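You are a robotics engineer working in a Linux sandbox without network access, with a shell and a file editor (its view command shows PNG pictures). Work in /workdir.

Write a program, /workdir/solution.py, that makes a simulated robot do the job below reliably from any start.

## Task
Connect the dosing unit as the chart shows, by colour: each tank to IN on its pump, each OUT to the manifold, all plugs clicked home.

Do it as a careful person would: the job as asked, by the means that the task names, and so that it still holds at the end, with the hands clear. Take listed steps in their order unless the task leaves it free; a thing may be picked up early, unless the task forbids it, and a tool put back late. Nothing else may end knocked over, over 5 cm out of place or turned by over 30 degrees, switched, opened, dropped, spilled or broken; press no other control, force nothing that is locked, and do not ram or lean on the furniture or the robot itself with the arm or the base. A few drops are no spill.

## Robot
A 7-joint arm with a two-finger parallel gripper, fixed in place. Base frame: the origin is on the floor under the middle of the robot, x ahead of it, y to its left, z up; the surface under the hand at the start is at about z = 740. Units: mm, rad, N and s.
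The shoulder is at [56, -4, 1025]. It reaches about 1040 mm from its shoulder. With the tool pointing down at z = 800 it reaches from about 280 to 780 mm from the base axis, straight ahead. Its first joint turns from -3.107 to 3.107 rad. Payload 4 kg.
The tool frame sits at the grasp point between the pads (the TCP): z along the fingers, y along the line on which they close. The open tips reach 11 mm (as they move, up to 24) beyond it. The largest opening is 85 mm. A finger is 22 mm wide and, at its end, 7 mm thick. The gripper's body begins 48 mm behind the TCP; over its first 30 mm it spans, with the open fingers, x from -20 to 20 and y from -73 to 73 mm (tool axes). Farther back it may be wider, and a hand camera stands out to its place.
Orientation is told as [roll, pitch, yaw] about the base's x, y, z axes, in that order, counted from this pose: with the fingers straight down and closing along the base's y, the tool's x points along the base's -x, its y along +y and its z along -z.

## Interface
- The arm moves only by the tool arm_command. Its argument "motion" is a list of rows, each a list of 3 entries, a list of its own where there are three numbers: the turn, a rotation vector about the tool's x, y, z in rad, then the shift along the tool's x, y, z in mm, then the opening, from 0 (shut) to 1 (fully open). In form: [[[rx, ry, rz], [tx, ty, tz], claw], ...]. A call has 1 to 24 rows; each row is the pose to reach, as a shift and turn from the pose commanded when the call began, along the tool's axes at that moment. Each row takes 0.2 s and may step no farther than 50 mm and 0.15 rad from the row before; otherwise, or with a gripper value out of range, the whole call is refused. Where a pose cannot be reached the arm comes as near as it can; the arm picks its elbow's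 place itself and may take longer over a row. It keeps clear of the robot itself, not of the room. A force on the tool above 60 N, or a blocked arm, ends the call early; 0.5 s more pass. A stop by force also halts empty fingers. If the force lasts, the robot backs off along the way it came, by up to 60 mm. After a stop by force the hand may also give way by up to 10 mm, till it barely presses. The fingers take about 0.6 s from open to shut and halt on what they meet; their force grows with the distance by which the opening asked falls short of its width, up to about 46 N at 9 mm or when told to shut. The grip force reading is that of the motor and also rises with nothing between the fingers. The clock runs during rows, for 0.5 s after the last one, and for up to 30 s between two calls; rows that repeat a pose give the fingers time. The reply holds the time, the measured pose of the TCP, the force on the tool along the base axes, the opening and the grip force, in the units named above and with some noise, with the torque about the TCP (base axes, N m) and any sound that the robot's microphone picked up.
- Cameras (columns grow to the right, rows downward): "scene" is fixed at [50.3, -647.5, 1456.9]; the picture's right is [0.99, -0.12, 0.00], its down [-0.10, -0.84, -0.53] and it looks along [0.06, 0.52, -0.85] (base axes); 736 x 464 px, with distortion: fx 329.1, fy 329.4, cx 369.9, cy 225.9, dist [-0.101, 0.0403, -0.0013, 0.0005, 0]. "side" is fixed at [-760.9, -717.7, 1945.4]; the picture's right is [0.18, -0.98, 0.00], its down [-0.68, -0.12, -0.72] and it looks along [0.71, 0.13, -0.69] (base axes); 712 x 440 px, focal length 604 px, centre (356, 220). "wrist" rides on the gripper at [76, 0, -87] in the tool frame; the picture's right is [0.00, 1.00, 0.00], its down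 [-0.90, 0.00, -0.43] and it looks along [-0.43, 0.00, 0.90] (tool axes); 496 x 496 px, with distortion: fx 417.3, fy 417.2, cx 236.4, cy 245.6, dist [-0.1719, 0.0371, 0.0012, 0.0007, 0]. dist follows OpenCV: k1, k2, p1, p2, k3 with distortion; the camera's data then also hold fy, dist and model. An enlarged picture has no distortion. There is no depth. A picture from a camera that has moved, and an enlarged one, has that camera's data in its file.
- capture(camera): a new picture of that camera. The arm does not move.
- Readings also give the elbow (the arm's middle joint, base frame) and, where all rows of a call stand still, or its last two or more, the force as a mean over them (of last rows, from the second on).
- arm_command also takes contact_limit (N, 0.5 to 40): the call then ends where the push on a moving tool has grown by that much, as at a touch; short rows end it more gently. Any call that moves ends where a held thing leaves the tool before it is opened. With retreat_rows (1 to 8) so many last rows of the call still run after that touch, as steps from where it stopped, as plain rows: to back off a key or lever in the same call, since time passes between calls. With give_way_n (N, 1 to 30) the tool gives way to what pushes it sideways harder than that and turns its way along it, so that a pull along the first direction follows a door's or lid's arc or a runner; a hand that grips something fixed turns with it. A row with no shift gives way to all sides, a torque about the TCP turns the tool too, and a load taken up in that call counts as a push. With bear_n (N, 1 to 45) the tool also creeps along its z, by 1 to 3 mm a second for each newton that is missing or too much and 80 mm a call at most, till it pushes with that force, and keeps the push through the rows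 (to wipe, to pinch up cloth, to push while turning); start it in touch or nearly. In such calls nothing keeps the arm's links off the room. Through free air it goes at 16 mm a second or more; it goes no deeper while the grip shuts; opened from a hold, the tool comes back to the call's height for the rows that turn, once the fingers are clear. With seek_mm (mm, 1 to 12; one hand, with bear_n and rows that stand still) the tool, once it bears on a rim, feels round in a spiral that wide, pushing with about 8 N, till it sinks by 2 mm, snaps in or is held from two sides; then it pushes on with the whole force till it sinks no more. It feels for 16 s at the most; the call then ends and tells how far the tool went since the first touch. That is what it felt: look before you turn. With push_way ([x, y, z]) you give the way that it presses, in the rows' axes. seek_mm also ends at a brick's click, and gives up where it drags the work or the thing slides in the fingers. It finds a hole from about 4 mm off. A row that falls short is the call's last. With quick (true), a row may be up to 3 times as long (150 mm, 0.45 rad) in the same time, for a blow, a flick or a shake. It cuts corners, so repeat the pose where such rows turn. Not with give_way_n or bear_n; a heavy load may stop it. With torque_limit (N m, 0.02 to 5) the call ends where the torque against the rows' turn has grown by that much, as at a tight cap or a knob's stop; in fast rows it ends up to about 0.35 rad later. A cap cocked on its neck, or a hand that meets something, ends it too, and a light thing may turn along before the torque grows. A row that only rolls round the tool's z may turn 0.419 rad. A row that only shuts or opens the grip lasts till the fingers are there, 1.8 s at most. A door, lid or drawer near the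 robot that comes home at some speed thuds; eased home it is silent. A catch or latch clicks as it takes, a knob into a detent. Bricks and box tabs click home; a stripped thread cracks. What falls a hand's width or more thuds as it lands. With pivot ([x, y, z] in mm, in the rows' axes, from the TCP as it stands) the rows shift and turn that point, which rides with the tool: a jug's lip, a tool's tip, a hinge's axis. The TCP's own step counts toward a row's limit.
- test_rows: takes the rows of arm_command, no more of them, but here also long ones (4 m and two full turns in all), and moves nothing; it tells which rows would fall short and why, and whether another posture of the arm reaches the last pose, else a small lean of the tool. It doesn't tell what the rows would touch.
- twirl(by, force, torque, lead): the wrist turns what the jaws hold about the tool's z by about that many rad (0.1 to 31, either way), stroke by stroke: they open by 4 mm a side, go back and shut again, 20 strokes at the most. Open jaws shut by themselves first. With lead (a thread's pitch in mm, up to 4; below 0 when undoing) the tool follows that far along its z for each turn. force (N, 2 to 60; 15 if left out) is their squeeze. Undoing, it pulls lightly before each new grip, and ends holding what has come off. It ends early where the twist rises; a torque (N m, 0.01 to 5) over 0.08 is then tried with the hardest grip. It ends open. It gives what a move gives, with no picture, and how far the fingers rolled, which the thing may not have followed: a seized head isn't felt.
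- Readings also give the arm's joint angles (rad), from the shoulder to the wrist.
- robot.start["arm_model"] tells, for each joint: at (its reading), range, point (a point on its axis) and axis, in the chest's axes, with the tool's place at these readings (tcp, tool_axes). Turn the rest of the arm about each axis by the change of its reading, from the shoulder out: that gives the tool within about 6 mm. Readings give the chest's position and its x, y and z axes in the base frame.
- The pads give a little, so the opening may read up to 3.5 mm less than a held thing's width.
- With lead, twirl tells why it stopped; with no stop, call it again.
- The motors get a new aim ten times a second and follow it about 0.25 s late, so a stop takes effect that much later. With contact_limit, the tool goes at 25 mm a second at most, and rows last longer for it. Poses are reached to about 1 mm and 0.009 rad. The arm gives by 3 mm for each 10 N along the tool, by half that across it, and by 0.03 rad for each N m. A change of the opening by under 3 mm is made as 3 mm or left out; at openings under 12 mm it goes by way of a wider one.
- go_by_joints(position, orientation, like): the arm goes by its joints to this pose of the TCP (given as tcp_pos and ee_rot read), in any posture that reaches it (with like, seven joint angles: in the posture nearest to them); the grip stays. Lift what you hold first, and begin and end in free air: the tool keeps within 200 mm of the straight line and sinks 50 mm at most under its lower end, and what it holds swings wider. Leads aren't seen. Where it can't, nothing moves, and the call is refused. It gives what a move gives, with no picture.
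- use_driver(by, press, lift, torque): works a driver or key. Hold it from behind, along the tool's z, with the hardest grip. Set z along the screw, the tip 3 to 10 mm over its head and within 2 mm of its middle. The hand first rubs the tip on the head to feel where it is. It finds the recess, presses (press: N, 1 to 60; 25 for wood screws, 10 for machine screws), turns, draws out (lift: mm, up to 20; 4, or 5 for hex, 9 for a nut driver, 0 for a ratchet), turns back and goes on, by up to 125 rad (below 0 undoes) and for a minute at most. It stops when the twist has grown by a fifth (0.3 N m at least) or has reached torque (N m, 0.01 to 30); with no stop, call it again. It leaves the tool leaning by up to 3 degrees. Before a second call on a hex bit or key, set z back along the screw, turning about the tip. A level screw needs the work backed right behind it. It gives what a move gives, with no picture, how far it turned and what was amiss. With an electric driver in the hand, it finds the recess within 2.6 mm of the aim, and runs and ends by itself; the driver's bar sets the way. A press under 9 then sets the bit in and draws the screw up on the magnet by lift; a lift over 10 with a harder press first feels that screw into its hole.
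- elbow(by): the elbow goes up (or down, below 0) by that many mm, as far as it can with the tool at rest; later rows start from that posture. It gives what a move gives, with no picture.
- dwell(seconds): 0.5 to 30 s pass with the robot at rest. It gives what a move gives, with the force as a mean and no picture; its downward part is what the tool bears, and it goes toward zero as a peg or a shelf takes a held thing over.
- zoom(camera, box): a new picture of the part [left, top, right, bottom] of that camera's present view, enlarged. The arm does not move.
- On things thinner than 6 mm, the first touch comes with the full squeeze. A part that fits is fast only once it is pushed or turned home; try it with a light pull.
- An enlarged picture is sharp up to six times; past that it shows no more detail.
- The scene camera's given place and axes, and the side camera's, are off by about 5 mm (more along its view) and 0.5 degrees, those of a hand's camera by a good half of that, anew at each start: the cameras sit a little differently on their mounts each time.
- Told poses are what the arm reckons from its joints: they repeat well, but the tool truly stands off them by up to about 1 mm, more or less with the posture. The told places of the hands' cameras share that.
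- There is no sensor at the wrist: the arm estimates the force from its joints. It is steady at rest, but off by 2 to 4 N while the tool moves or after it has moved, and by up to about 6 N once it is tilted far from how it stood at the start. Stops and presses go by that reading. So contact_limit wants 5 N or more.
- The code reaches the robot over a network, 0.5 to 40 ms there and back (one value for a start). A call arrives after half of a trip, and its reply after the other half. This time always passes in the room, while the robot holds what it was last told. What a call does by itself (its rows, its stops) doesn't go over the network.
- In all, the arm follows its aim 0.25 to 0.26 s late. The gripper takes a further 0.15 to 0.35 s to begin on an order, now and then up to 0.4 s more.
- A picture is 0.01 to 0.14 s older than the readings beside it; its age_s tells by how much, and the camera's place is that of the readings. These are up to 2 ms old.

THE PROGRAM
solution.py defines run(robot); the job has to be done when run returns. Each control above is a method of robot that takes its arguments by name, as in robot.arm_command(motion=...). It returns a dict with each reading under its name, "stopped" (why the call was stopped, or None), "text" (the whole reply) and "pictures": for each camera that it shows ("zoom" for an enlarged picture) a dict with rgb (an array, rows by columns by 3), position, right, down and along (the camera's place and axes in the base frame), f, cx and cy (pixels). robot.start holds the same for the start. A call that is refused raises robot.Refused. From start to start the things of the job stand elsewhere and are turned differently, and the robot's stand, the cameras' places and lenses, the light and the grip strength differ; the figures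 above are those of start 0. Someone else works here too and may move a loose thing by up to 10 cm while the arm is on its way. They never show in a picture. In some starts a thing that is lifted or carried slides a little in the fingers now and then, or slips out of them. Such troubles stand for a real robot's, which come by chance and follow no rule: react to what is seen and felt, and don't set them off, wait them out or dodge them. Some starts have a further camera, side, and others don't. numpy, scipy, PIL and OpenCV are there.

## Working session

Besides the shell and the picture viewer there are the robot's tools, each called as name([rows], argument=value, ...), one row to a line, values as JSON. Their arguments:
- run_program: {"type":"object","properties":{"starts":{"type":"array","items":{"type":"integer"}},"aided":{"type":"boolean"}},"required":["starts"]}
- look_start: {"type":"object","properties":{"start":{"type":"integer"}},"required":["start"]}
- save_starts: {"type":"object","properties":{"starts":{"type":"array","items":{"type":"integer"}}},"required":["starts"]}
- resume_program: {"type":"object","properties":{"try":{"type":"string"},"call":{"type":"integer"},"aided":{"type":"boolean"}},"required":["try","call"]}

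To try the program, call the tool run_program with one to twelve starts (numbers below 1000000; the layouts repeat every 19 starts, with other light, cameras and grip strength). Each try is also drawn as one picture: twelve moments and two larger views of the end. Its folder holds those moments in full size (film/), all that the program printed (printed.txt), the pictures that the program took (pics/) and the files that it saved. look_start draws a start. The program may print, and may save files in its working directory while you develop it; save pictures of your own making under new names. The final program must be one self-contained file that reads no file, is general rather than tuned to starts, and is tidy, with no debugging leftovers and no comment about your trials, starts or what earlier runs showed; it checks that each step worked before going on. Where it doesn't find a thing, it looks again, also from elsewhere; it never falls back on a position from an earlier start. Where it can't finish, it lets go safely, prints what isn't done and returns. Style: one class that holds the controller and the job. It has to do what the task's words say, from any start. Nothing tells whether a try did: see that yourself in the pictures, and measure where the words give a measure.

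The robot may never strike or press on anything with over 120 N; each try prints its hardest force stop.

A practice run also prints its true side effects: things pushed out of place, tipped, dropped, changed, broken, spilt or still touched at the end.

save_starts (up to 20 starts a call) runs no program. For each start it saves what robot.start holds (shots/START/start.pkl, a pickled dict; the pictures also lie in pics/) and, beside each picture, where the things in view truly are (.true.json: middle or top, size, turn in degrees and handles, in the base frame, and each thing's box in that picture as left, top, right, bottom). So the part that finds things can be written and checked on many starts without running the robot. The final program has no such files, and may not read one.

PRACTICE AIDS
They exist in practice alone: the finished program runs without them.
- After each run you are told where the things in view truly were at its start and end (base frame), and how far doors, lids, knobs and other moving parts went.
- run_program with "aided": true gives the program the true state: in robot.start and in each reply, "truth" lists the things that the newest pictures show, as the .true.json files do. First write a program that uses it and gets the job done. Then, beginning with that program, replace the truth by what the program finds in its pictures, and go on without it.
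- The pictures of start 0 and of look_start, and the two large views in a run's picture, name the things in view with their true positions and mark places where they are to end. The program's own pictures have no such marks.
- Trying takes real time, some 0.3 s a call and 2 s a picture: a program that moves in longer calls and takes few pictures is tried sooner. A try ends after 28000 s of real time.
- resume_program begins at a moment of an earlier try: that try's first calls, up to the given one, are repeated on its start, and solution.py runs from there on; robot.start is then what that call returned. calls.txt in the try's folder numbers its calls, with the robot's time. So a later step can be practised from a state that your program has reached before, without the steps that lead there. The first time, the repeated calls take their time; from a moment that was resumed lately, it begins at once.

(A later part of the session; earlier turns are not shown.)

```bash
cd /workdir; wc -l src/*; cat src/a_head.py src/b_arm.py
```

```text
  165 src/a_head.py
  354 src/b_arm.py
  269 src/c_unit.py
  323 src/d_see.py
  262 src/e_job.py
  194 src/f_lay.py
  143 src/g_job.py
    4 src/z_run.py
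 1714 total
"""Connects the six hoses of the dosing unit, by colour: tank to IN, OUT to the manifold.

All seeing is done with the wrist camera. Lengths are in mm, angles in rad, points in the base
frame. "Unit coordinates" are (along the row of sockets, out from their face, up from the bench).
"""
from contextlib import suppress
from dataclasses import dataclass, replace

import cv2
import numpy as np
from scipy.ndimage import map_coordinates
from scipy.optimize import least_squares
from scipy.spatial.distance import cdist
from scipy.spatial.transform import Rotation

UP = np.array([0.0, 0.0, 1.0])
DOWN_POSE = np.diag([-1.0, 1.0, -1.0])
FULL_OPENING = 85.0
SWIVELS = np.radians(np.arange(-60.0, 61.0, 5.0))
STAND_POLE = np.array([-58.0, 165.0])
RAISED_ARM = [0.15, 0.0, 0.95]
# How the arm yields: its joints (rad per N mm), the tool along its axes (mm per N) and about them.
JOINT_GIVE, TOOL_GIVE, TWIST_GIVE = 1e-6, (0.2, 0.2, 0.3), 2.5e-5

COLOURS = ("yellow", "blue", "green")
HUES = np.array([53.0, 215.0, 122.0], np.float32)
HUE_WIDTHS = np.array([20.0, 28.0, 40.0], np.float32)
SATURATIONS = np.array([0.82, 0.75, 0.68], np.float32)

ROLES = ("tank", "IN", "OUT", "manifold")
BENCH_GUESS = 740.0
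# How far the bench reaches out from the unit's face, and beyond its last sockets.
BENCH_DEPTH, BENCH_BEYOND = 345.0, 300.0
SOCKET_HEIGHT = 45.0
RING_RADII = (7.2, 12.2)

# A plug is a coloured barrel with a nipple ahead of it and a white collar behind it.
BARREL_RADIUS, BARREL_HALF = 8.0, 14.0
NIPPLE_LENGTH, COLLAR_LENGTH, COLLAR_RADIUS = 14.0, 10.0, 5.4
# Left alone, a hose lies in a U of this width.
HOSE_RADIUS, HOSE_LENGTH, HOSE_WIDTH = 3.0, 402.0, 90.0
TRACE_STEP = 5.0

# A plug is taken with the hand leaning, so that the hand later stays clear of the unit. The
# fingers' lowest corner then lies behind and under the barrel's middle.
LEAN, GRIP_BACK, GRIP_LOW = np.radians(32.0), 11.0, 7.3
FINGER_HALF, FINGER_THICKNESS = 11.0, 7.0
BARREL_OPENING, HOSE_OPENING = 23.0, 16.0
CARRY_HEIGHT, APPROACH_HEIGHT = 82.0, 75.0
PUSH_FORCES, SEAT_TOLERANCE = (10, 15, 20, 25, 30, 35, 40, 45), 2.8
ROCKING = np.array([0.04, 0.0, 0.02])

MOST_STEPS, MOST_FAILURES, BERTH_TRIES = 90, 7, 3

# The map of the bench, in unit coordinates: its corner, its size in cells, and a cell's width.
MAP_CORNER, MAP_SHAPE, MAP_CELL = np.array([-300.0, 0.0]), (250, 660), 2.0


class Trouble(Exception):
    """A step did not work out; the job can go on from a fresh look."""


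@dataclass(eq=False)
class Socket:
    colour: int
    role: str
    place: np.ndarray
    filled: bool = False
    home: bool = False
    presses: int = 0
    partner: "Socket" = None

    def __str__(self):
        return f"{COLOURS[self.colour]} {self.role}"


@dataclass(eq=False)
class Plug:
    colour: int
    centre: np.ndarray
    axis: np.ndarray
    score: float = 0.0
    hose: np.ndarray = None
    covered: float = 0.0
    mate: object = None

    @property
    def yaw(self):
        return np.arctan2(self.axis[1], self.axis[0])

    @property
    def tail(self):
        return self.centre - (BARREL_HALF + COLLAR_LENGTH) * self.axis


@dataclass(eq=False)
class Link:
    """Two sockets to be joined, the side of the unit that they lie toward (-1 or 1), and the pose
    in which the inner plug of their hose waits on the bench."""
    inner: Socket
    outer: Socket
    side: float
    berth: Plug
    moves: int = 0
    drags: int = 0

    @property
    def ends_in(self):
        return self.inner.filled + self.outer.filled


@dataclass(eq=False)
class Grip:
    place: np.ndarray
    axes: np.ndarray
    opening: float
    width: float


def unit(v):
    return v / np.maximum(np.linalg.norm(v, axis=-1, keepdims=True), 1e-9)


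def wrap(angle):
    return (angle + np.pi) % (2 * np.pi) - np.pi


def heading(yaw, pitch=0.0):
    return np.stack([np.cos(yaw) * np.cos(pitch), np.sin(yaw) * np.cos(pitch),
                     np.sin(pitch) + 0 * yaw], -1)


def turn(axis, angle):
    """Rotation matrices about x, y or z (axis 0, 1 or 2)."""
    angle = np.asarray(angle, float)
    i, j = (axis + 1) % 3, (axis + 2) % 3
    m = np.zeros(angle.shape + (3, 3))
    m[..., axis, axis] = 1
    m[..., i, i] = m[..., j, j] = np.cos(angle)
    m[..., j, i] = np.sin(angle)
    m[..., i, j] = -np.sin(angle)
    return m


def hand_axes(yaw, lean):
    """Tool axes with the fingers leaning from straight down toward yaw, the camera behind."""
    return turn(2, yaw) @ turn(1, -lean) @ DOWN_POSE


def resting_hose(lengths, side):
    """Points of a hose in its resting shape, so far along it from its first plug, and its heading
    there toward that plug. The plug lies at the origin along x, the other on its right for side 1."""
    radius = HOSE_WIDTH / 2
    leg = (HOSE_LENGTH - np.pi * radius) / 2
    angles = np.clip((lengths - leg) / radius, 0, np.pi)
    back = np.minimum(np.minimum(lengths, HOSE_LENGTH - lengths), leg) + radius * np.sin(angles)
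    return (np.column_stack([-back - BARREL_HALF - COLLAR_LENGTH, side * radius * (np.cos(angles) - 1), 0 * back]),
            side * angles)


def sample(image, pixels):
    """Values of a one-channel image at (column, row) places; 0 outside it."""
    return map_coordinates(image, [pixels[..., 1], pixels[..., 0]], order=1)


class DosingJob:
    """Controller and job."""

    def __init__(self, robot):
        self.robot = robot
        self.state = robot.start
        self.aim = self.pose()
        self.opening = FULL_OPENING
        self.sounds = []
        self.bench = BENCH_GUESS
        self.sockets = []
        self.origin = self.unit_axes = self.inward = self.facing = self.middle = None
        self.camera_error = np.zeros(6)
        self.setbacks = []
        self.doubtful = []
        self.links = []
        self.expected = []
        self.checked = False
        self.read_arm_model()
        self.read_camera()

    # ------------------------------------------------------------------ kinematics

    def read_arm_model(self):
        """Brings the arm's joint axes to the base frame, with all joints at zero."""
        model = self.state["arm_model"]
        chest = np.array(self.state["chest axes"]).T
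        origin = np.array(self.state["chest position"])
        self.low, self.high = np.array(model["range"]).T
        self.pivots = np.array(model["point"]) @ chest.T + origin
        self.axes = unit(np.array(model["axis"]) @ chest.T)
        self.home = chest @ model["tcp"] + origin, chest @ np.array(model["tool_axes"]).T
        place, axes, self.pivots, self.axes = self.forward(-np.array(model["at"]))
        self.home = place, axes
        self.shoulder = np.append(self.pivots[0, :2], self.pivots[1, 2])
        self.lengths = np.diff([*self.pivots[1::2, 2], place[2]])

    def forward(self, joints):
        """TCP, tool axes, and a point and the direction of each joint's axis."""
        rotation, shift, points, axes = np.eye(3), np.zeros(3), [], []
        for point, axis, angle in zip(self.pivots, self.axes, joints):
            points.append(rotation @ point + shift)
            axes.append(rotation @ axis)
            step = cv2.Rodrigues(axis * angle)[0]
            shift = shift + rotation @ (point - step @ point)
            rotation = rotation @ step
        return (rotation @ self.home[0] + shift, rotation @ self.home[1],
                np.array(points), np.array(axes))

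    def postures(self, place, axes):
        """Joint angles for each elbow swivel and both wrist flips, and what each costs."""
        upper, fore, hand = self.lengths
        reach = place - hand * axes[:, 2] - self.shoulder
        span = np.linalg.norm(reach)
        ahead = reach / span
        left = unit(np.cross(UP, ahead))
        along = (upper ** 2 - fore ** 2 + span ** 2) / (2 * span)
        out = np.sqrt(max(upper ** 2 - along ** 2, 1.0))
        elbow = along * ahead + out * (np.outer(np.cos(SWIVELS), np.cross(ahead, left))
                                       + np.outer(np.sin(SWIVELS), left))
        q1, q2 = np.arctan2(elbow[:, 1], elbow[:, 0]), np.arccos(unit(elbow)[:, 2])
        frame = turn(2, q1) @ turn(1, q2)
        forearm = np.einsum("nji,nj->ni", frame, unit(reach - elbow))
        q3 = -np.arctan2(forearm[:, 1], forearm[:, 0])
        q4 = np.arccos(np.clip(forearm[:, 2], -1, 1))
        frame = frame @ turn(2, -q3) @ turn(1, q4)
        wrist = frame.transpose(0, 2, 1) @ axes @ self.home[1].T
        q5 = -np.arctan2(wrist[:, 1, 2], wrist[:, 0, 2])
        q6 = np.arccos(np.clip(wrist[:, 2, 2], -1, 1))
        q7 = -np.arctan2(wrist[:, 2, 1], -wrist[:, 2, 0])
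        joints = wrap(np.vstack([np.stack([q1, q2, q3, q4, q5, q6, q7], 1),
                                 np.stack([q1, q2, q3, q4, q5 + np.pi, -q6, q7 + np.pi], 1)]))
        margin = np.minimum(joints - self.low, self.high - joints) * [1, 1, 1, 4, 1, 1, 1]
        bend = np.abs(joints[:, 5])
        elbow = np.tile(elbow + self.shoulder, (2, 1))
        pole = np.linalg.norm(elbow[:, :2] - STAND_POLE, axis=1)
        cost = (1.5 * np.tile(SWIVELS, 2) ** 2 + 8 * (np.maximum(0, 0.5 - margin) ** 2).sum(1)
                + 8 * np.maximum(0, 0.6 - bend) ** 2 + 6 * np.maximum(0, 0.35 - joints[:, 1]) ** 2
                + (np.maximum(0, 220 - pole) / 60) ** 2)
        cost[(margin.min(1) < 0.14) | (bend < 0.2) | (joints[:, 1] < 0.1) | (pole < 150)
             | (elbow[:, 2] < self.bench + 380) | (span > upper + fore - 12)] = np.inf
        return joints, cost

    @staticmethod
    def between(start, end):
        """Poses at small steps on the straight way from start to end, without the first."""
        twist = Rotation.from_matrix(start[1].T @ end[1]).as_rotvec()
        shift = end[0] - start[0]
        count = int(max(np.linalg.norm(shift) / 50, np.linalg.norm(twist) / 0.25)) + 1
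        return [(start[0] + part * shift, start[1] @ cv2.Rodrigues(part * twist)[0])
                for part in np.arange(1, count + 1) / count]

    def plan(self, poses, first=None, pull=0.0):
        """Smoothly joined postures through the poses, as (cost, joints at each pose, whole way).

        With first, the way begins in that posture; with pull, near the present one. None if no
        such way exists.
        """
        way, marks = [poses[0]], [0]
        for start, end in zip(poses, poses[1:]):
            way += self.between(start, end)
            marks.append(len(way) - 1)
        if first is None:
            joints, total = self.postures(*way[0])
            total = total + pull * np.abs(joints - self.joints()).sum(1)
        else:
            joints, total = np.array([first]), np.zeros(1)
        layers, links = [joints], []
        for pose in way[1:]:
            joints, cost = self.postures(*pose)
            step = np.abs(joints[:, None] - layers[-1][None])
            options = total + np.where(step.max(2) < 0.8, (step ** 2).sum(2), np.inf)
            links.append(options.argmin(1))
            total = options.min(1) + cost * 3 / len(way)
            layers.append(joints)
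            if not np.isfinite(total).any():
                return None
        if not np.isfinite(total).any():
            return None
        picks = [total.argmin()]
        for link in reversed(links):
            picks.append(link[picks[-1]])
        chain = [layer[pick] for layer, pick in zip(layers, reversed(picks))]
        return total.min(), [chain[mark] for mark in marks], list(zip(way, chain))

    def solve(self, place, axes, joints):
        """Polishes nearly right joint angles so that they give the pose exactly."""
        for _ in range(4):
            at, facing, points, spins = self.forward(joints)
            error = np.append((place - at) / 300, Rotation.from_matrix(axes @ facing.T).as_rotvec())
            jacobian = np.vstack([np.cross(spins, at - points).T / 300, spins.T])
            joints = joints + jacobian.T @ np.linalg.solve(
                jacobian @ jacobian.T + 1e-4 * np.eye(6), error)
        return joints

    def loaded(self, pose, point, force):
        """The pose to command so that the yielding arm stands at the given one while it exerts a
        force at a point of the tool frame."""
        place, axes = pose
        at, _, points, spins = self.forward(self.joints())
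        jacobian = np.vstack([np.cross(spins, at - points).T, spins.T])
        give = JOINT_GIVE * jacobian @ jacobian.T
        give[:3, :3] += axes @ np.diag(TOOL_GIVE) @ axes.T
        give[3:, 3:] += TWIST_GIVE * np.eye(3)
        offset = give @ np.append(force, np.cross(axes @ point, force))
        return place + offset[:3], cv2.Rodrigues(offset[3:])[0] @ axes

    # ------------------------------------------------------------------ obstacles

    @staticmethod
    def tip_length(opening):
        """How far the finger tips reach beyond the TCP."""
        return 24.0 - 57.0 + np.sqrt(57.0 ** 2 - (opening / 2 - 6.0) ** 2)

    def hand_points(self, opening):
        """Points on the surface of the hand and wrist, in the tool frame."""
        tip, gap = self.tip_length(opening), opening / 2
        sections = [(tip, 11, gap, gap + 7), (tip - 12, 11, gap, gap + 8),
                    (tip - 24, 11, gap, gap + 14), (tip - 36, 12, gap, gap + 20),
                    (tip - 46, 17, gap, gap + 26), (tip - 58, 19, 0, gap / 2 + 48),
                    (-48, 20, 0, gap / 4 + 63), (-62, 20, 0, gap / 4 + 63),
                    (-78, 20, 0, gap / 4 + 63)]
        points = [(x * wide, side * y, z) for z, wide, inner, outer in sections
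                  for x in (-1, 0, 1) for side in (-1, 1) for y in np.linspace(inner, outer, 3)]
        points += [(radius * np.cos(a), radius * np.sin(a), z)
                   for z, radius in ((-80, 38), (-105, 39), (-135, 40), (-170, 45), (-220, 45),
                                     (-270, 47), (-320, 50))
                   for a in np.arange(12) * np.pi / 6]
        for xs, wide, zs in (((-54, -38), 20, (-88, -110, -135)), ((62, 102), 17, (-75, -115)),
                             ((50, 86), 47, (-140, -190))):
            points += [(x, y, z) for x in xs for y in (-wide, 0, wide) for z in zs]
        return np.array(points, float)

    def to_unit(self, points):
        return (points - np.append(self.origin, self.bench)) @ self.unit_axes

    def from_unit(self, along, out, height):
        return np.append(self.origin, self.bench) + self.unit_axes @ [along, out, height]

    def obstacles(self):
        """The unit, the things behind it and the seated plugs, as boxes in unit coordinates."""
        at = {role: sorted(self.to_unit(s.place)[0] for s in self.sockets if s.role == role)
              for role in ROLES}
        tanks, manifold = at["tank"], at["manifold"]
        boxes = [(tanks[0] - 60, manifold[-1] + 40, 0, 0, 135),
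                 (tanks[0] - 60, at["OUT"][-1] + 35, 0, 0, 220),
                 (tanks[0] - 60, tanks[-1] + 55, 9, 0, 26),
                 (tanks[0] - 60, tanks[-1] + 55, 4, 125, 155),
                 (tanks[0] - 400, tanks[0], -40, 0, 160),
                 (at["OUT"][-1], manifold[-1] + 500, -30, 0, 200),
                 (at["IN"][-1], manifold[-1] + 500, -80, 0, 400)]
        for pair in zip(at["IN"], at["OUT"]):
            middle = np.mean(pair)
            boxes += [(middle - 36, middle + 36, 18, 80, 151), (middle - 28, middle + 28, 22, 92, 138)]
        for socket in self.sockets:
            if socket.filled:
                along = self.to_unit(socket.place)[0]
                boxes.append((along - 8, along + 8, 40, SOCKET_HEIGHT - 8, SOCKET_HEIGHT + 8))
        boxes = np.array(boxes, float)
        back = np.where(boxes[:, 3] == SOCKET_HEIGHT - 8, 0.0, -600.0)
        return np.stack([boxes[:, 0], back, boxes[:, 3]], 1), boxes[:, [1, 2, 4]]

    def clearance(self, points, boxes=None):
        """How far the nearest of the points (last but one axis) stays from any obstacle."""
        if not self.sockets:
            return (points[..., 2] - self.bench - 230).min(-1)
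        low, high = boxes or self.obstacles()
        local = self.to_unit(points)[..., None, :]
        return np.maximum(low - local, local - high).max(-1).min((-1, -2))

    def swing_is_clear(self, start, end, floor):
        """Whether the hand stays clear, and over the floor height, on a straight joint move."""
        shape = self.hand_points(self.opening)
        frames = [self.forward(start + part * (end - start))
                  for part in np.linspace(0, 1, int(np.abs(end - start).max() / 0.06) + 3)]
        hands = np.array([shape @ axes.T + place for place, axes, _, _ in frames])
        gaps, lows = self.clearance(hands), hands[..., 2].min(1)
        pole = min(np.linalg.norm(points[3, :2] - STAND_POLE) for _, _, points, _ in frames)
        return (gaps.min() > min(25.0, gaps[0] - 2, gaps[-1] - 2) and pole > 120
                and lows.min() > min(floor, lows[0] - 3, lows[-1] - 3))

    # ------------------------------------------------------------------ moving

    def pose(self):
        return (np.array(self.state["tcp_pos"], float),
                Rotation.from_euler("xyz", self.state["ee_rot"]).as_matrix() @ DOWN_POSE)

    def joints(self):
        return np.array(self.state["joint angles"], float)

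    def take(self, reply, aim):
        """Keeps a reply, the sounds in it, and the pose that is commanded after it."""
        self.state = reply
        if reply.get("heard"):
            self.sounds.append(str(reply["heard"]))
        reached = self.pose()
        settled = aim and not reply["stopped"] and np.linalg.norm(reached[0] - aim[0]) < 3
        self.aim = aim if settled else reached
        return reply

    def swing(self, place, axes, joints):
        """One move by the joints into the given posture. If that is refused, a long move is made
        in parts and a short one by rows."""
        angles = Rotation.from_matrix(axes @ DOWN_POSE).as_euler("xyz")
        try:
            reply = self.robot.go_by_joints(position=place.tolist(), orientation=angles.tolist(),
                                            like=joints.tolist())
        except self.robot.Refused:
            here = self.joints()
            move = self.swing if np.abs(joints - here).max() > 1.0 else lambda p, r, _: self.slide(p, r)
            for via in (here + (joints - here) / 3, here + (joints - here) * 2 / 3):
                move(*self.forward(via)[:2], via)
            move(place, axes, joints)
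            reply = self.state
        if self.take(reply, (place, axes))["stopped"] or np.linalg.norm(self.pose()[0] - place) > 15:
            raise Trouble(f"a move fell short: {reply['stopped']}")

    def follow(self, way, slack):
        """Goes along a planned way in as few joint moves as keep the TCP within slack of it."""
        places = np.array([pose[0] for pose, _ in way])
        starts, legs = places[:-1], np.diff(places, axis=0)
        done = 0
        while done < len(way) - 1:
            here = self.joints()
            for goal in range(len(way) - 1, done, -1):
                pose, joints = way[goal]
                joints = self.solve(*pose, joints)
                track = np.array([self.forward(here + part * (joints - here))[0]
                                  for part in np.linspace(0.1, 0.9, 7)])[:, None] - starts
                share = np.clip((track * legs).sum(2) / ((legs ** 2).sum(1) + 1e-6), 0, 1)
                stray = np.linalg.norm(track - share[..., None] * legs, axis=2).min(1).max()
                if stray < slack and self.swing_is_clear(here, joints, self.bench + 70):
                    break
            self.swing(*pose, joints)
            done = goal

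    def travel(self, place, axes, joints=None):
        """Takes the empty hand through free air to a pose, by way of high poses if need be."""
        if joints is None:
            options, cost = self.postures(place, axes)
            if not np.isfinite(cost).any():
                raise Trouble("a pose is out of reach")
            joints = options[np.argmin(cost + 0.4 * np.abs(options - self.joints()).sum(1))]
        goal = self.solve(place, axes, joints)
        floor = self.bench + 80
        if self.swing_is_clear(self.joints(), goal, floor):
            return self.swing(place, axes, goal)
        direct = self.plan([(place, axes), self.pose()], first=joints)
        if direct and np.abs(direct[1][-1] - self.joints()).max() < 0.8:
            shape = self.hand_points(self.opening)
            gaps = self.clearance(np.array([shape @ r.T + p for (p, r), _ in direct[2]]))
            if gaps.min() > min(25.0, gaps[0] - 2, gaps[-1] - 2):
                return self.follow(direct[2][::-1], 15.0)
        ends = (self.pose(), self.joints()), ((place, axes), joints)
        climbs = [[self.climb(*end, height) or [end] for end in ends] for height in (200, 280, 360)]
        for raised in (False, True):
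            for rise, fall in climbs:
                tops = [rise[-1][1], self.solve(*fall[-1][0], fall[-1][1])]
                vias = [np.concatenate([top[:1], RAISED_ARM, top[4:]]) for top in tops if raised]
                chain = [tops[0], *vias, tops[1]]
                if all(self.swing_is_clear(a, b, floor + 40) for a, b in zip(chain, chain[1:])):
                    self.follow(rise, 20.0)
                    for via in vias:
                        self.swing(*self.forward(via)[:2], via)
                    self.swing(*fall[-1][0], tops[1])
                    return self.follow(fall[::-1], 20.0)
        raise Trouble("found no free way for the arm")

    def climb(self, pose, joints, height):
        """A planned way from a posture up to a height over the bench, away from the unit."""
        place, axes = pose
        top = np.append(place[:2], max(place[2], self.bench + height))
        if self.sockets:
            top = top + self.unit_axes[:, 1] * max(0.0, 90 - self.to_unit(top)[1])
        upright = hand_axes(np.arctan2(-axes[0, 1], axes[1, 1]), 0.0)
        for facing in (axes, upright):
            found = self.plan([pose, (top, facing)], first=joints)
            if found:
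                return found[2]
        return None

    def slide(self, place, axes=None, step=30.0, **options):
        """A short straight move of the TCP."""
        start, facing = self.aim
        axes = facing if axes is None else axes
        shift = facing.T @ (place - start)
        twist = Rotation.from_matrix(facing.T @ axes).as_rotvec()
        count = min(24, int(max(np.linalg.norm(shift) / step, np.linalg.norm(twist) / 0.1)) + 1)
        rows = [[(twist * part).tolist(), (shift * part).tolist(), self.opening / FULL_OPENING]
                for part in np.arange(1, count + 1) / count]
        return self.take(self.robot.arm_command(motion=rows, **options), (place, axes))

    def pull(self, place, axes):
        """A slow straight move with something held, which ends if that is caught."""
        if self.slide(place, axes, step=15, contact_limit=16)["stopped"]:
            raise Trouble(f"a hose is caught or lost: {self.state['stopped']}")

    def drive(self, poses):
        """Commands the poses, one a row, however far the hand falls short of them."""
        start, facing = self.aim
        rows = [[Rotation.from_matrix(facing.T @ axes).as_rotvec().tolist(), (facing.T @ (place - start)).tolist(),
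                 self.opening / FULL_OPENING] for place, axes in poses]
        if self.take(self.robot.arm_command(motion=rows), None)["stopped"]:
            raise Trouble(f"a push stopped: {self.state['stopped']}")
        self.aim = poses[-1]

    def set_opening(self, opening):
        """Opens or shuts the fingers and gives the width that they reach."""
        self.opening = float(opening)
        return self.slide(self.aim[0])["grip_width"]

    def settle(self):
        self.take(self.robot.dwell(seconds=0.5), self.aim)
```

```bash
cd /workdir; cat src/c_unit.py
```

```text
    # ------------------------------------------------------------------ pictures

    def read_camera(self):
        """Takes the camera's mounting and its white balance from the first picture."""
        picture = self.state["pictures"]["wrist"]
        place, axes = self.pose()
        self.mount = axes.T @ (picture["position"] - place)
        self.camera_axes = {name: axes.T @ picture[name] for name in ("right", "down", "along")}
        self.lens = {name: picture[name] for name in ("f", "fy", "cx", "cy", "dist") if name in picture}
        self.picture_size = np.array(picture["rgb"].shape[1::-1])
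        pixels = picture["rgb"].reshape(-1, 3).astype(np.float32)
        pale = pixels[(pixels.min(1) > 0.72 * pixels.max(1)) & (pixels.max(1) > 130)]
        white = np.median(pale, axis=0) if len(pale) > 2000 else np.ones(3, np.float32)
        self.white_gain = white.mean() / white / 255

    def look(self, box=None):
        """A wrist picture, or an enlarged part, with a map of how strong each hose colour is."""
        if box is None:
            picture = dict(self.robot.capture(camera="wrist")["pictures"]["wrist"])
        else:
            picture = dict(self.robot.zoom(camera="wrist", box=box)["pictures"]["zoom"])
        return self.develop(picture)

    def develop(self, picture):
        balanced = (picture["rgb"] * self.white_gain).astype(np.float32)
        hue, saturation, value = cv2.split(cv2.cvtColor(balanced, cv2.COLOR_RGB2HSV))
        off = np.abs((hue - HUES[:, None, None] + 180) % 360 - 180)
        picture["tint"] = (np.clip((HUE_WIDTHS[:, None, None] - off) / 6, 0, 1)
                           * np.clip((saturation - 0.15) / (SATURATIONS[:, None, None] - 0.15), 0, 1)
                           * np.clip((value - 0.08) / 0.07, 0, 1)).astype(np.float32)
        picture["any"] = picture["tint"].max(0)
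        return picture

    def camera(self, picture, error=None):
        """Place and axes (right, down, along) of a picture's camera, with its error undone."""
        error = self.camera_error if error is None else error
        axes = np.column_stack([picture["right"], picture["down"], picture["along"]])
        return picture["position"] + axes @ error[:3], axes @ cv2.Rodrigues(error[3:])[0]

    def project(self, picture, points, error=None):
        """Pixels of base frame points."""
        place, axes = self.camera(picture, error)
        local = (points - place) @ axes
        depth = np.maximum(local[..., 2], 1.0)
        x, y = np.clip(local[..., 0] / depth, -2, 2), np.clip(local[..., 1] / depth, -2, 2)
        k1, k2, p1, p2, k3 = picture.get("dist", np.zeros(5))
        r2 = x * x + y * y
        gain = 1 + r2 * (k1 + r2 * (k2 + r2 * k3))
        x, y = (x * gain + 2 * p1 * x * y + p2 * (r2 + 2 * x * x),
                y * gain + p1 * (r2 + 2 * y * y) + 2 * p2 * x * y)
        return np.stack([picture["cx"] + picture["f"] * x,
                         picture["cy"] + picture.get("fy", picture["f"]) * y], -1)

    def unproject(self, picture, pixel, height):
        """The point at a height that a pixel shows."""
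        matrix = np.array([[picture["f"], 0, picture["cx"]],
                           [0, picture.get("fy", picture["f"]), picture["cy"]], [0, 0, 1]])
        flat = cv2.undistortPoints(np.array([[pixel]], float), matrix,
                                   np.array(picture.get("dist", np.zeros(5)), float))[0, 0]
        place, axes = self.camera(picture)
        ray = axes @ np.append(flat, 1.0)
        return place + ray * (height - place[2]) / min(ray[2], -1e-3)

    def look_at(self, target, views):
        """Goes to the best view of a point that can be reached safely, and takes a picture.

        A view is (drawback, yaw, slope of the line of sight from straight down, its length, how
        far the point lies above the picture's middle as an angle).
        """
        shape = self.hand_points(FULL_OPENING)
        gaze = np.arctan2(-self.camera_axes["along"][0], self.camera_axes["along"][2])
        options = []
        for drawback, yaw, slope, distance, high in views:
            axes = hand_axes(yaw, slope + high - gaze)
            place = target - distance * heading(yaw, slope - np.pi / 2) - axes @ self.mount
            joints, cost = self.postures(place, axes)
            cost = drawback + 0.5 * cost + 0.25 * np.abs(joints - self.joints()).sum(1)
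            points = shape @ axes.T + place
            if (np.isfinite(cost).any() and points[:, 2].min() > self.bench + 80
                    and self.clearance(points) > 30):
                options.append((cost.min(), place, axes, joints[cost.argmin()]))
        trouble = Trouble("found no place to look from")
        for _, place, axes, joints in sorted(options, key=lambda option: option[0])[:3]:
            try:
                self.travel(place, axes, joints)
            except Trouble as failure:
                trouble = failure
                continue
            self.set_opening(FULL_OPENING)
            return self.look()
        raise trouble

    # ------------------------------------------------------------------ finding the sockets

    def find_rings(self, picture):
        """Rough places of the coloured socket rings in a picture, as (colour, point)."""
        rings = []
        for colour, tint in enumerate(picture["tint"]):
            for level in (0.5, 0.35, 0.65, 0.2, 0.1):
                contours, nesting = cv2.findContours((tint > level).astype(np.uint8),
                                                     cv2.RETR_CCOMP, cv2.CHAIN_APPROX_NONE)
                for hole, links in zip(contours, nesting[0] if contours else ()):
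                    rim = contours[links[3]]
                    if links[3] < 0 or len(hole) < 8 or len(rim) < 20:
                        continue
                    pixel, sizes, _ = cv2.fitEllipse(rim)
                    point = self.unproject(picture, pixel, self.bench + SOCKET_HEIGHT)
                    size = max(sizes) * ((point - picture["position"]) @ picture["along"]) / picture["f"]
                    if (0.12 < cv2.contourArea(hole) / cv2.contourArea(rim) < 0.7
                            and 17 < size < 33
                            and np.linalg.norm(hole.mean((0, 1)) - pixel) < 0.12 * max(sizes)
                            and not any(c == colour and np.linalg.norm(p - point) < 10
                                        for c, p in rings)):
                        rings.append((colour, point))
        return rings

    @staticmethod
    def row_of(rings):
        """The longest straight row among the sighted rings: its rings, middle and direction."""
        points = np.array([point[:2] for _, point in rings]).reshape(-1, 2)
        best = np.zeros(len(points), bool)
        for i, start in enumerate(points):
            for end in points[:i]:
                if np.linalg.norm(end - start) > 40:
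                    near = np.abs((points - start) @ (unit(end - start)[::-1] * [1, -1])) < 14
                    best = near if near.sum() > best.sum() else best
        if best.sum() < 3:
            return [], None, None
        middle = points[best].mean(0)
        direction = np.linalg.svd(points[best] - middle)[2][0]
        direction *= np.sign(direction @ [middle[1], -middle[0]])
        row = []
        for colour, point in sorted((ring for ring, near in zip(rings, best) if near),
                                    key=lambda ring: ring[1][:2] @ direction):
            if row and row[-1][0] == colour and np.linalg.norm(row[-1][1][-1] - point) < 20:
                row[-1][1].append(point)
            else:
                row.append((colour, [point]))
        return [(colour, np.mean(seen, axis=0)) for colour, seen in row], middle, direction

    def find_sockets(self):
        """Looks around until the row of twelve sockets is seen, and names them."""
        rings, pictures = [], []
        place = self.pose()[0]
        focus = np.arctan2(place[1], place[0])
        for radius, slope, distance, offset in ((600, 0.6, 430, 0), (640, 0.75, 450, 12),
                                                (540, 0.55, 400, 6)):
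            bearings = list(np.radians(np.arange(-120, 121, 24) + offset))
            while bearings:
                bearing = min(bearings, key=lambda b: abs(b - focus))
                bearings.remove(bearing)
                target = radius * heading(bearing) + (self.bench + SOCKET_HEIGHT) * UP
                try:
                    picture = self.look_at(target, [(abs(side), bearing + side, slope, distance, 0.05)
                                                    for side in (0, -0.3, 0.3)])
                except Trouble:
                    continue
                pictures.append(picture)
                rings += self.find_rings(picture)
                row, middle, direction = self.row_of(rings)
                if all(sum(c == colour for c, _ in row) == len(ROLES) for colour in range(3)):
                    self.name_sockets(row, direction)
                    return pictures
                if row:
                    focus = np.arctan2(middle[1], middle[0])
                    if abs(bearing - focus) > 1.1:
                        break
        raise Trouble("the twelve sockets were not found")

    def name_sockets(self, row, direction):
        """Each colour's rings run tank, IN, OUT, manifold; the tanks stand farther apart."""
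        gaps = [np.linalg.norm(row[a][1] - row[b][1]) for a, b in ((0, 2), (-1, -3))]
        roles = ROLES if gaps[0] > gaps[1] else ROLES[::-1]
        for colour in range(3):
            places = [point for c, point in row if c == colour]
            four = [Socket(colour, role, place) for role, place in zip(roles, places)]
            for i, socket in enumerate(four):
                socket.partner = four[i ^ 1]
            self.sockets += four
        self.set_unit_frame(direction)

    def set_unit_frame(self, direction):
        places = np.array([socket.place for socket in self.sockets])
        middle = places.mean(0)
        along = np.linalg.svd(places[:, :2] - middle[:2])[2][0]
        along = np.append(along * np.sign(along @ direction), 0.0)
        self.unit_axes = np.column_stack([along, np.cross(along, UP), UP])
        self.origin = (middle + along * ((places - middle) @ along).min())[:2]
        self.bench = middle[2] - SOCKET_HEIGHT
        self.inward = -self.unit_axes[:, 1]
        self.facing = np.arctan2(self.inward[1], self.inward[0])
        self.middle = self.to_unit(places)[:, 0].max() / 2

    def ring_pixel(self, picture, socket):
        """The exact pixel of a socket's middle, or None where its ring is not seen whole."""
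        angles = np.arange(32) * np.pi / 16
        spokes = np.outer(np.cos(angles), self.unit_axes[:, 0]) + np.outer(np.sin(angles), UP)
        tint, centre = picture["tint"][socket.colour], socket.place
        inner, outer = RING_RADII

        def strength(centres, radius):
            return sample(tint, self.project(picture, centres[..., None, :] + radius * spokes))

        steps = np.arange(-9.0, 9.1, 1.0)
        grid = centre + (steps[:, None, None] * self.unit_axes[:, 0]
                         + 1.5 * steps[:, None] * UP).reshape(-1, 3)
        match = (2 * strength(grid, (inner + outer) / 2) - strength(grid, inner - 2.5)
                 - strength(grid, outer + 2.5)).mean(1)
        centre = grid[match.argmax()]
        band = strength(centre, (inner + outer) / 2)
        if match.max() < 0.6 or band.min() < 0.5 * np.median(band):
            return None
        radii = np.arange(inner - 2.5, outer + 2.6, 0.25)
        for _ in range(3):
            profile = np.array([strength(centre, radius) for radius in radii])
            if profile.max(0).min() < 0.3:
                return None
            profile = np.clip(profile / profile.max(0) - 0.3, 0, 0.4)
            middle = radii @ profile / profile.sum(0)
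            centre = centre + 2 * (middle @ spokes) / len(spokes)
        return self.project(picture, centre)

    def calibrate(self, pictures):
        """Views the sockets from several sides; solves their places and the camera's error."""
        length = 2 * self.middle
        stations = [(0.08, 0.7, 0.75), (0.3, 0.7, 1.0), (0.55, 0.7, 0.75),
                    (0.45, -0.7, 0.75), (0.7, -0.7, 1.0), (0.92, -0.7, 0.75)]
        if self.to_unit(self.pose()[0])[0] > length / 2:
            stations.reverse()
        for share, side, slope in stations:
            views = [(2 * (1 - part) + abs(steep - slope) + distance / 200,
                      self.facing + part * side, steep, distance, high)
                     for part in (1, 0.6, 0.2) for steep in (0.6, 0.75, 1.0)
                     for distance in (210, 260) for high in (0.05, 0.3)]
            try:
                pictures.append(self.look_at(self.from_unit(share * length, 0, SOCKET_HEIGHT), views))
            except Trouble:
                continue
        self.adjust(pictures)

    def adjust(self, pictures):
        for _ in range(2):
            seen = []
            for picture in pictures:
                pixels = {i: self.ring_pixel(picture, s) for i, s in enumerate(self.sockets)}
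                pixels = {i: pixel for i, pixel in pixels.items() if pixel is not None}
                if pixels:
                    seen.append((picture, list(pixels), np.array(list(pixels.values()))))
            guess = np.array([socket.place for socket in self.sockets])
            spread = np.array([2.0, 2.0, 3.0, 0.005, 0.005, 0.005])

            def misfit(values):
                error, places = values[:6] * spread, guess + values[6:42].reshape(-1, 3)
                slips = values[42:].reshape(-1, 3)
                local = self.to_unit(places)
                trend = np.polyval(np.polyfit(local[:, 0], local[:, 1], 1), local[:, 0])
                return np.concatenate(
                    [values[:6], values[6:42] / 30, slips.ravel() / 0.4,
                     (local[:, 2] - local[:, 2].mean()) / 0.5, (local[:, 1] - trend) / 0.7]
                    + [(self.project(picture, places[which] + slip, error) - pixels).ravel() / 0.3
                       for (picture, which, pixels), slip in zip(seen, slips)])

            fit = least_squares(misfit, np.zeros(42 + 3 * len(seen)), loss="soft_l1", f_scale=2.0,
                                max_nfev=12)
            self.camera_error = fit.x[:6] * spread
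            for socket, place in zip(self.sockets, guess + fit.x[6:42].reshape(-1, 3)):
                socket.place = place
            self.set_unit_frame(self.unit_axes[:2, 0])
```

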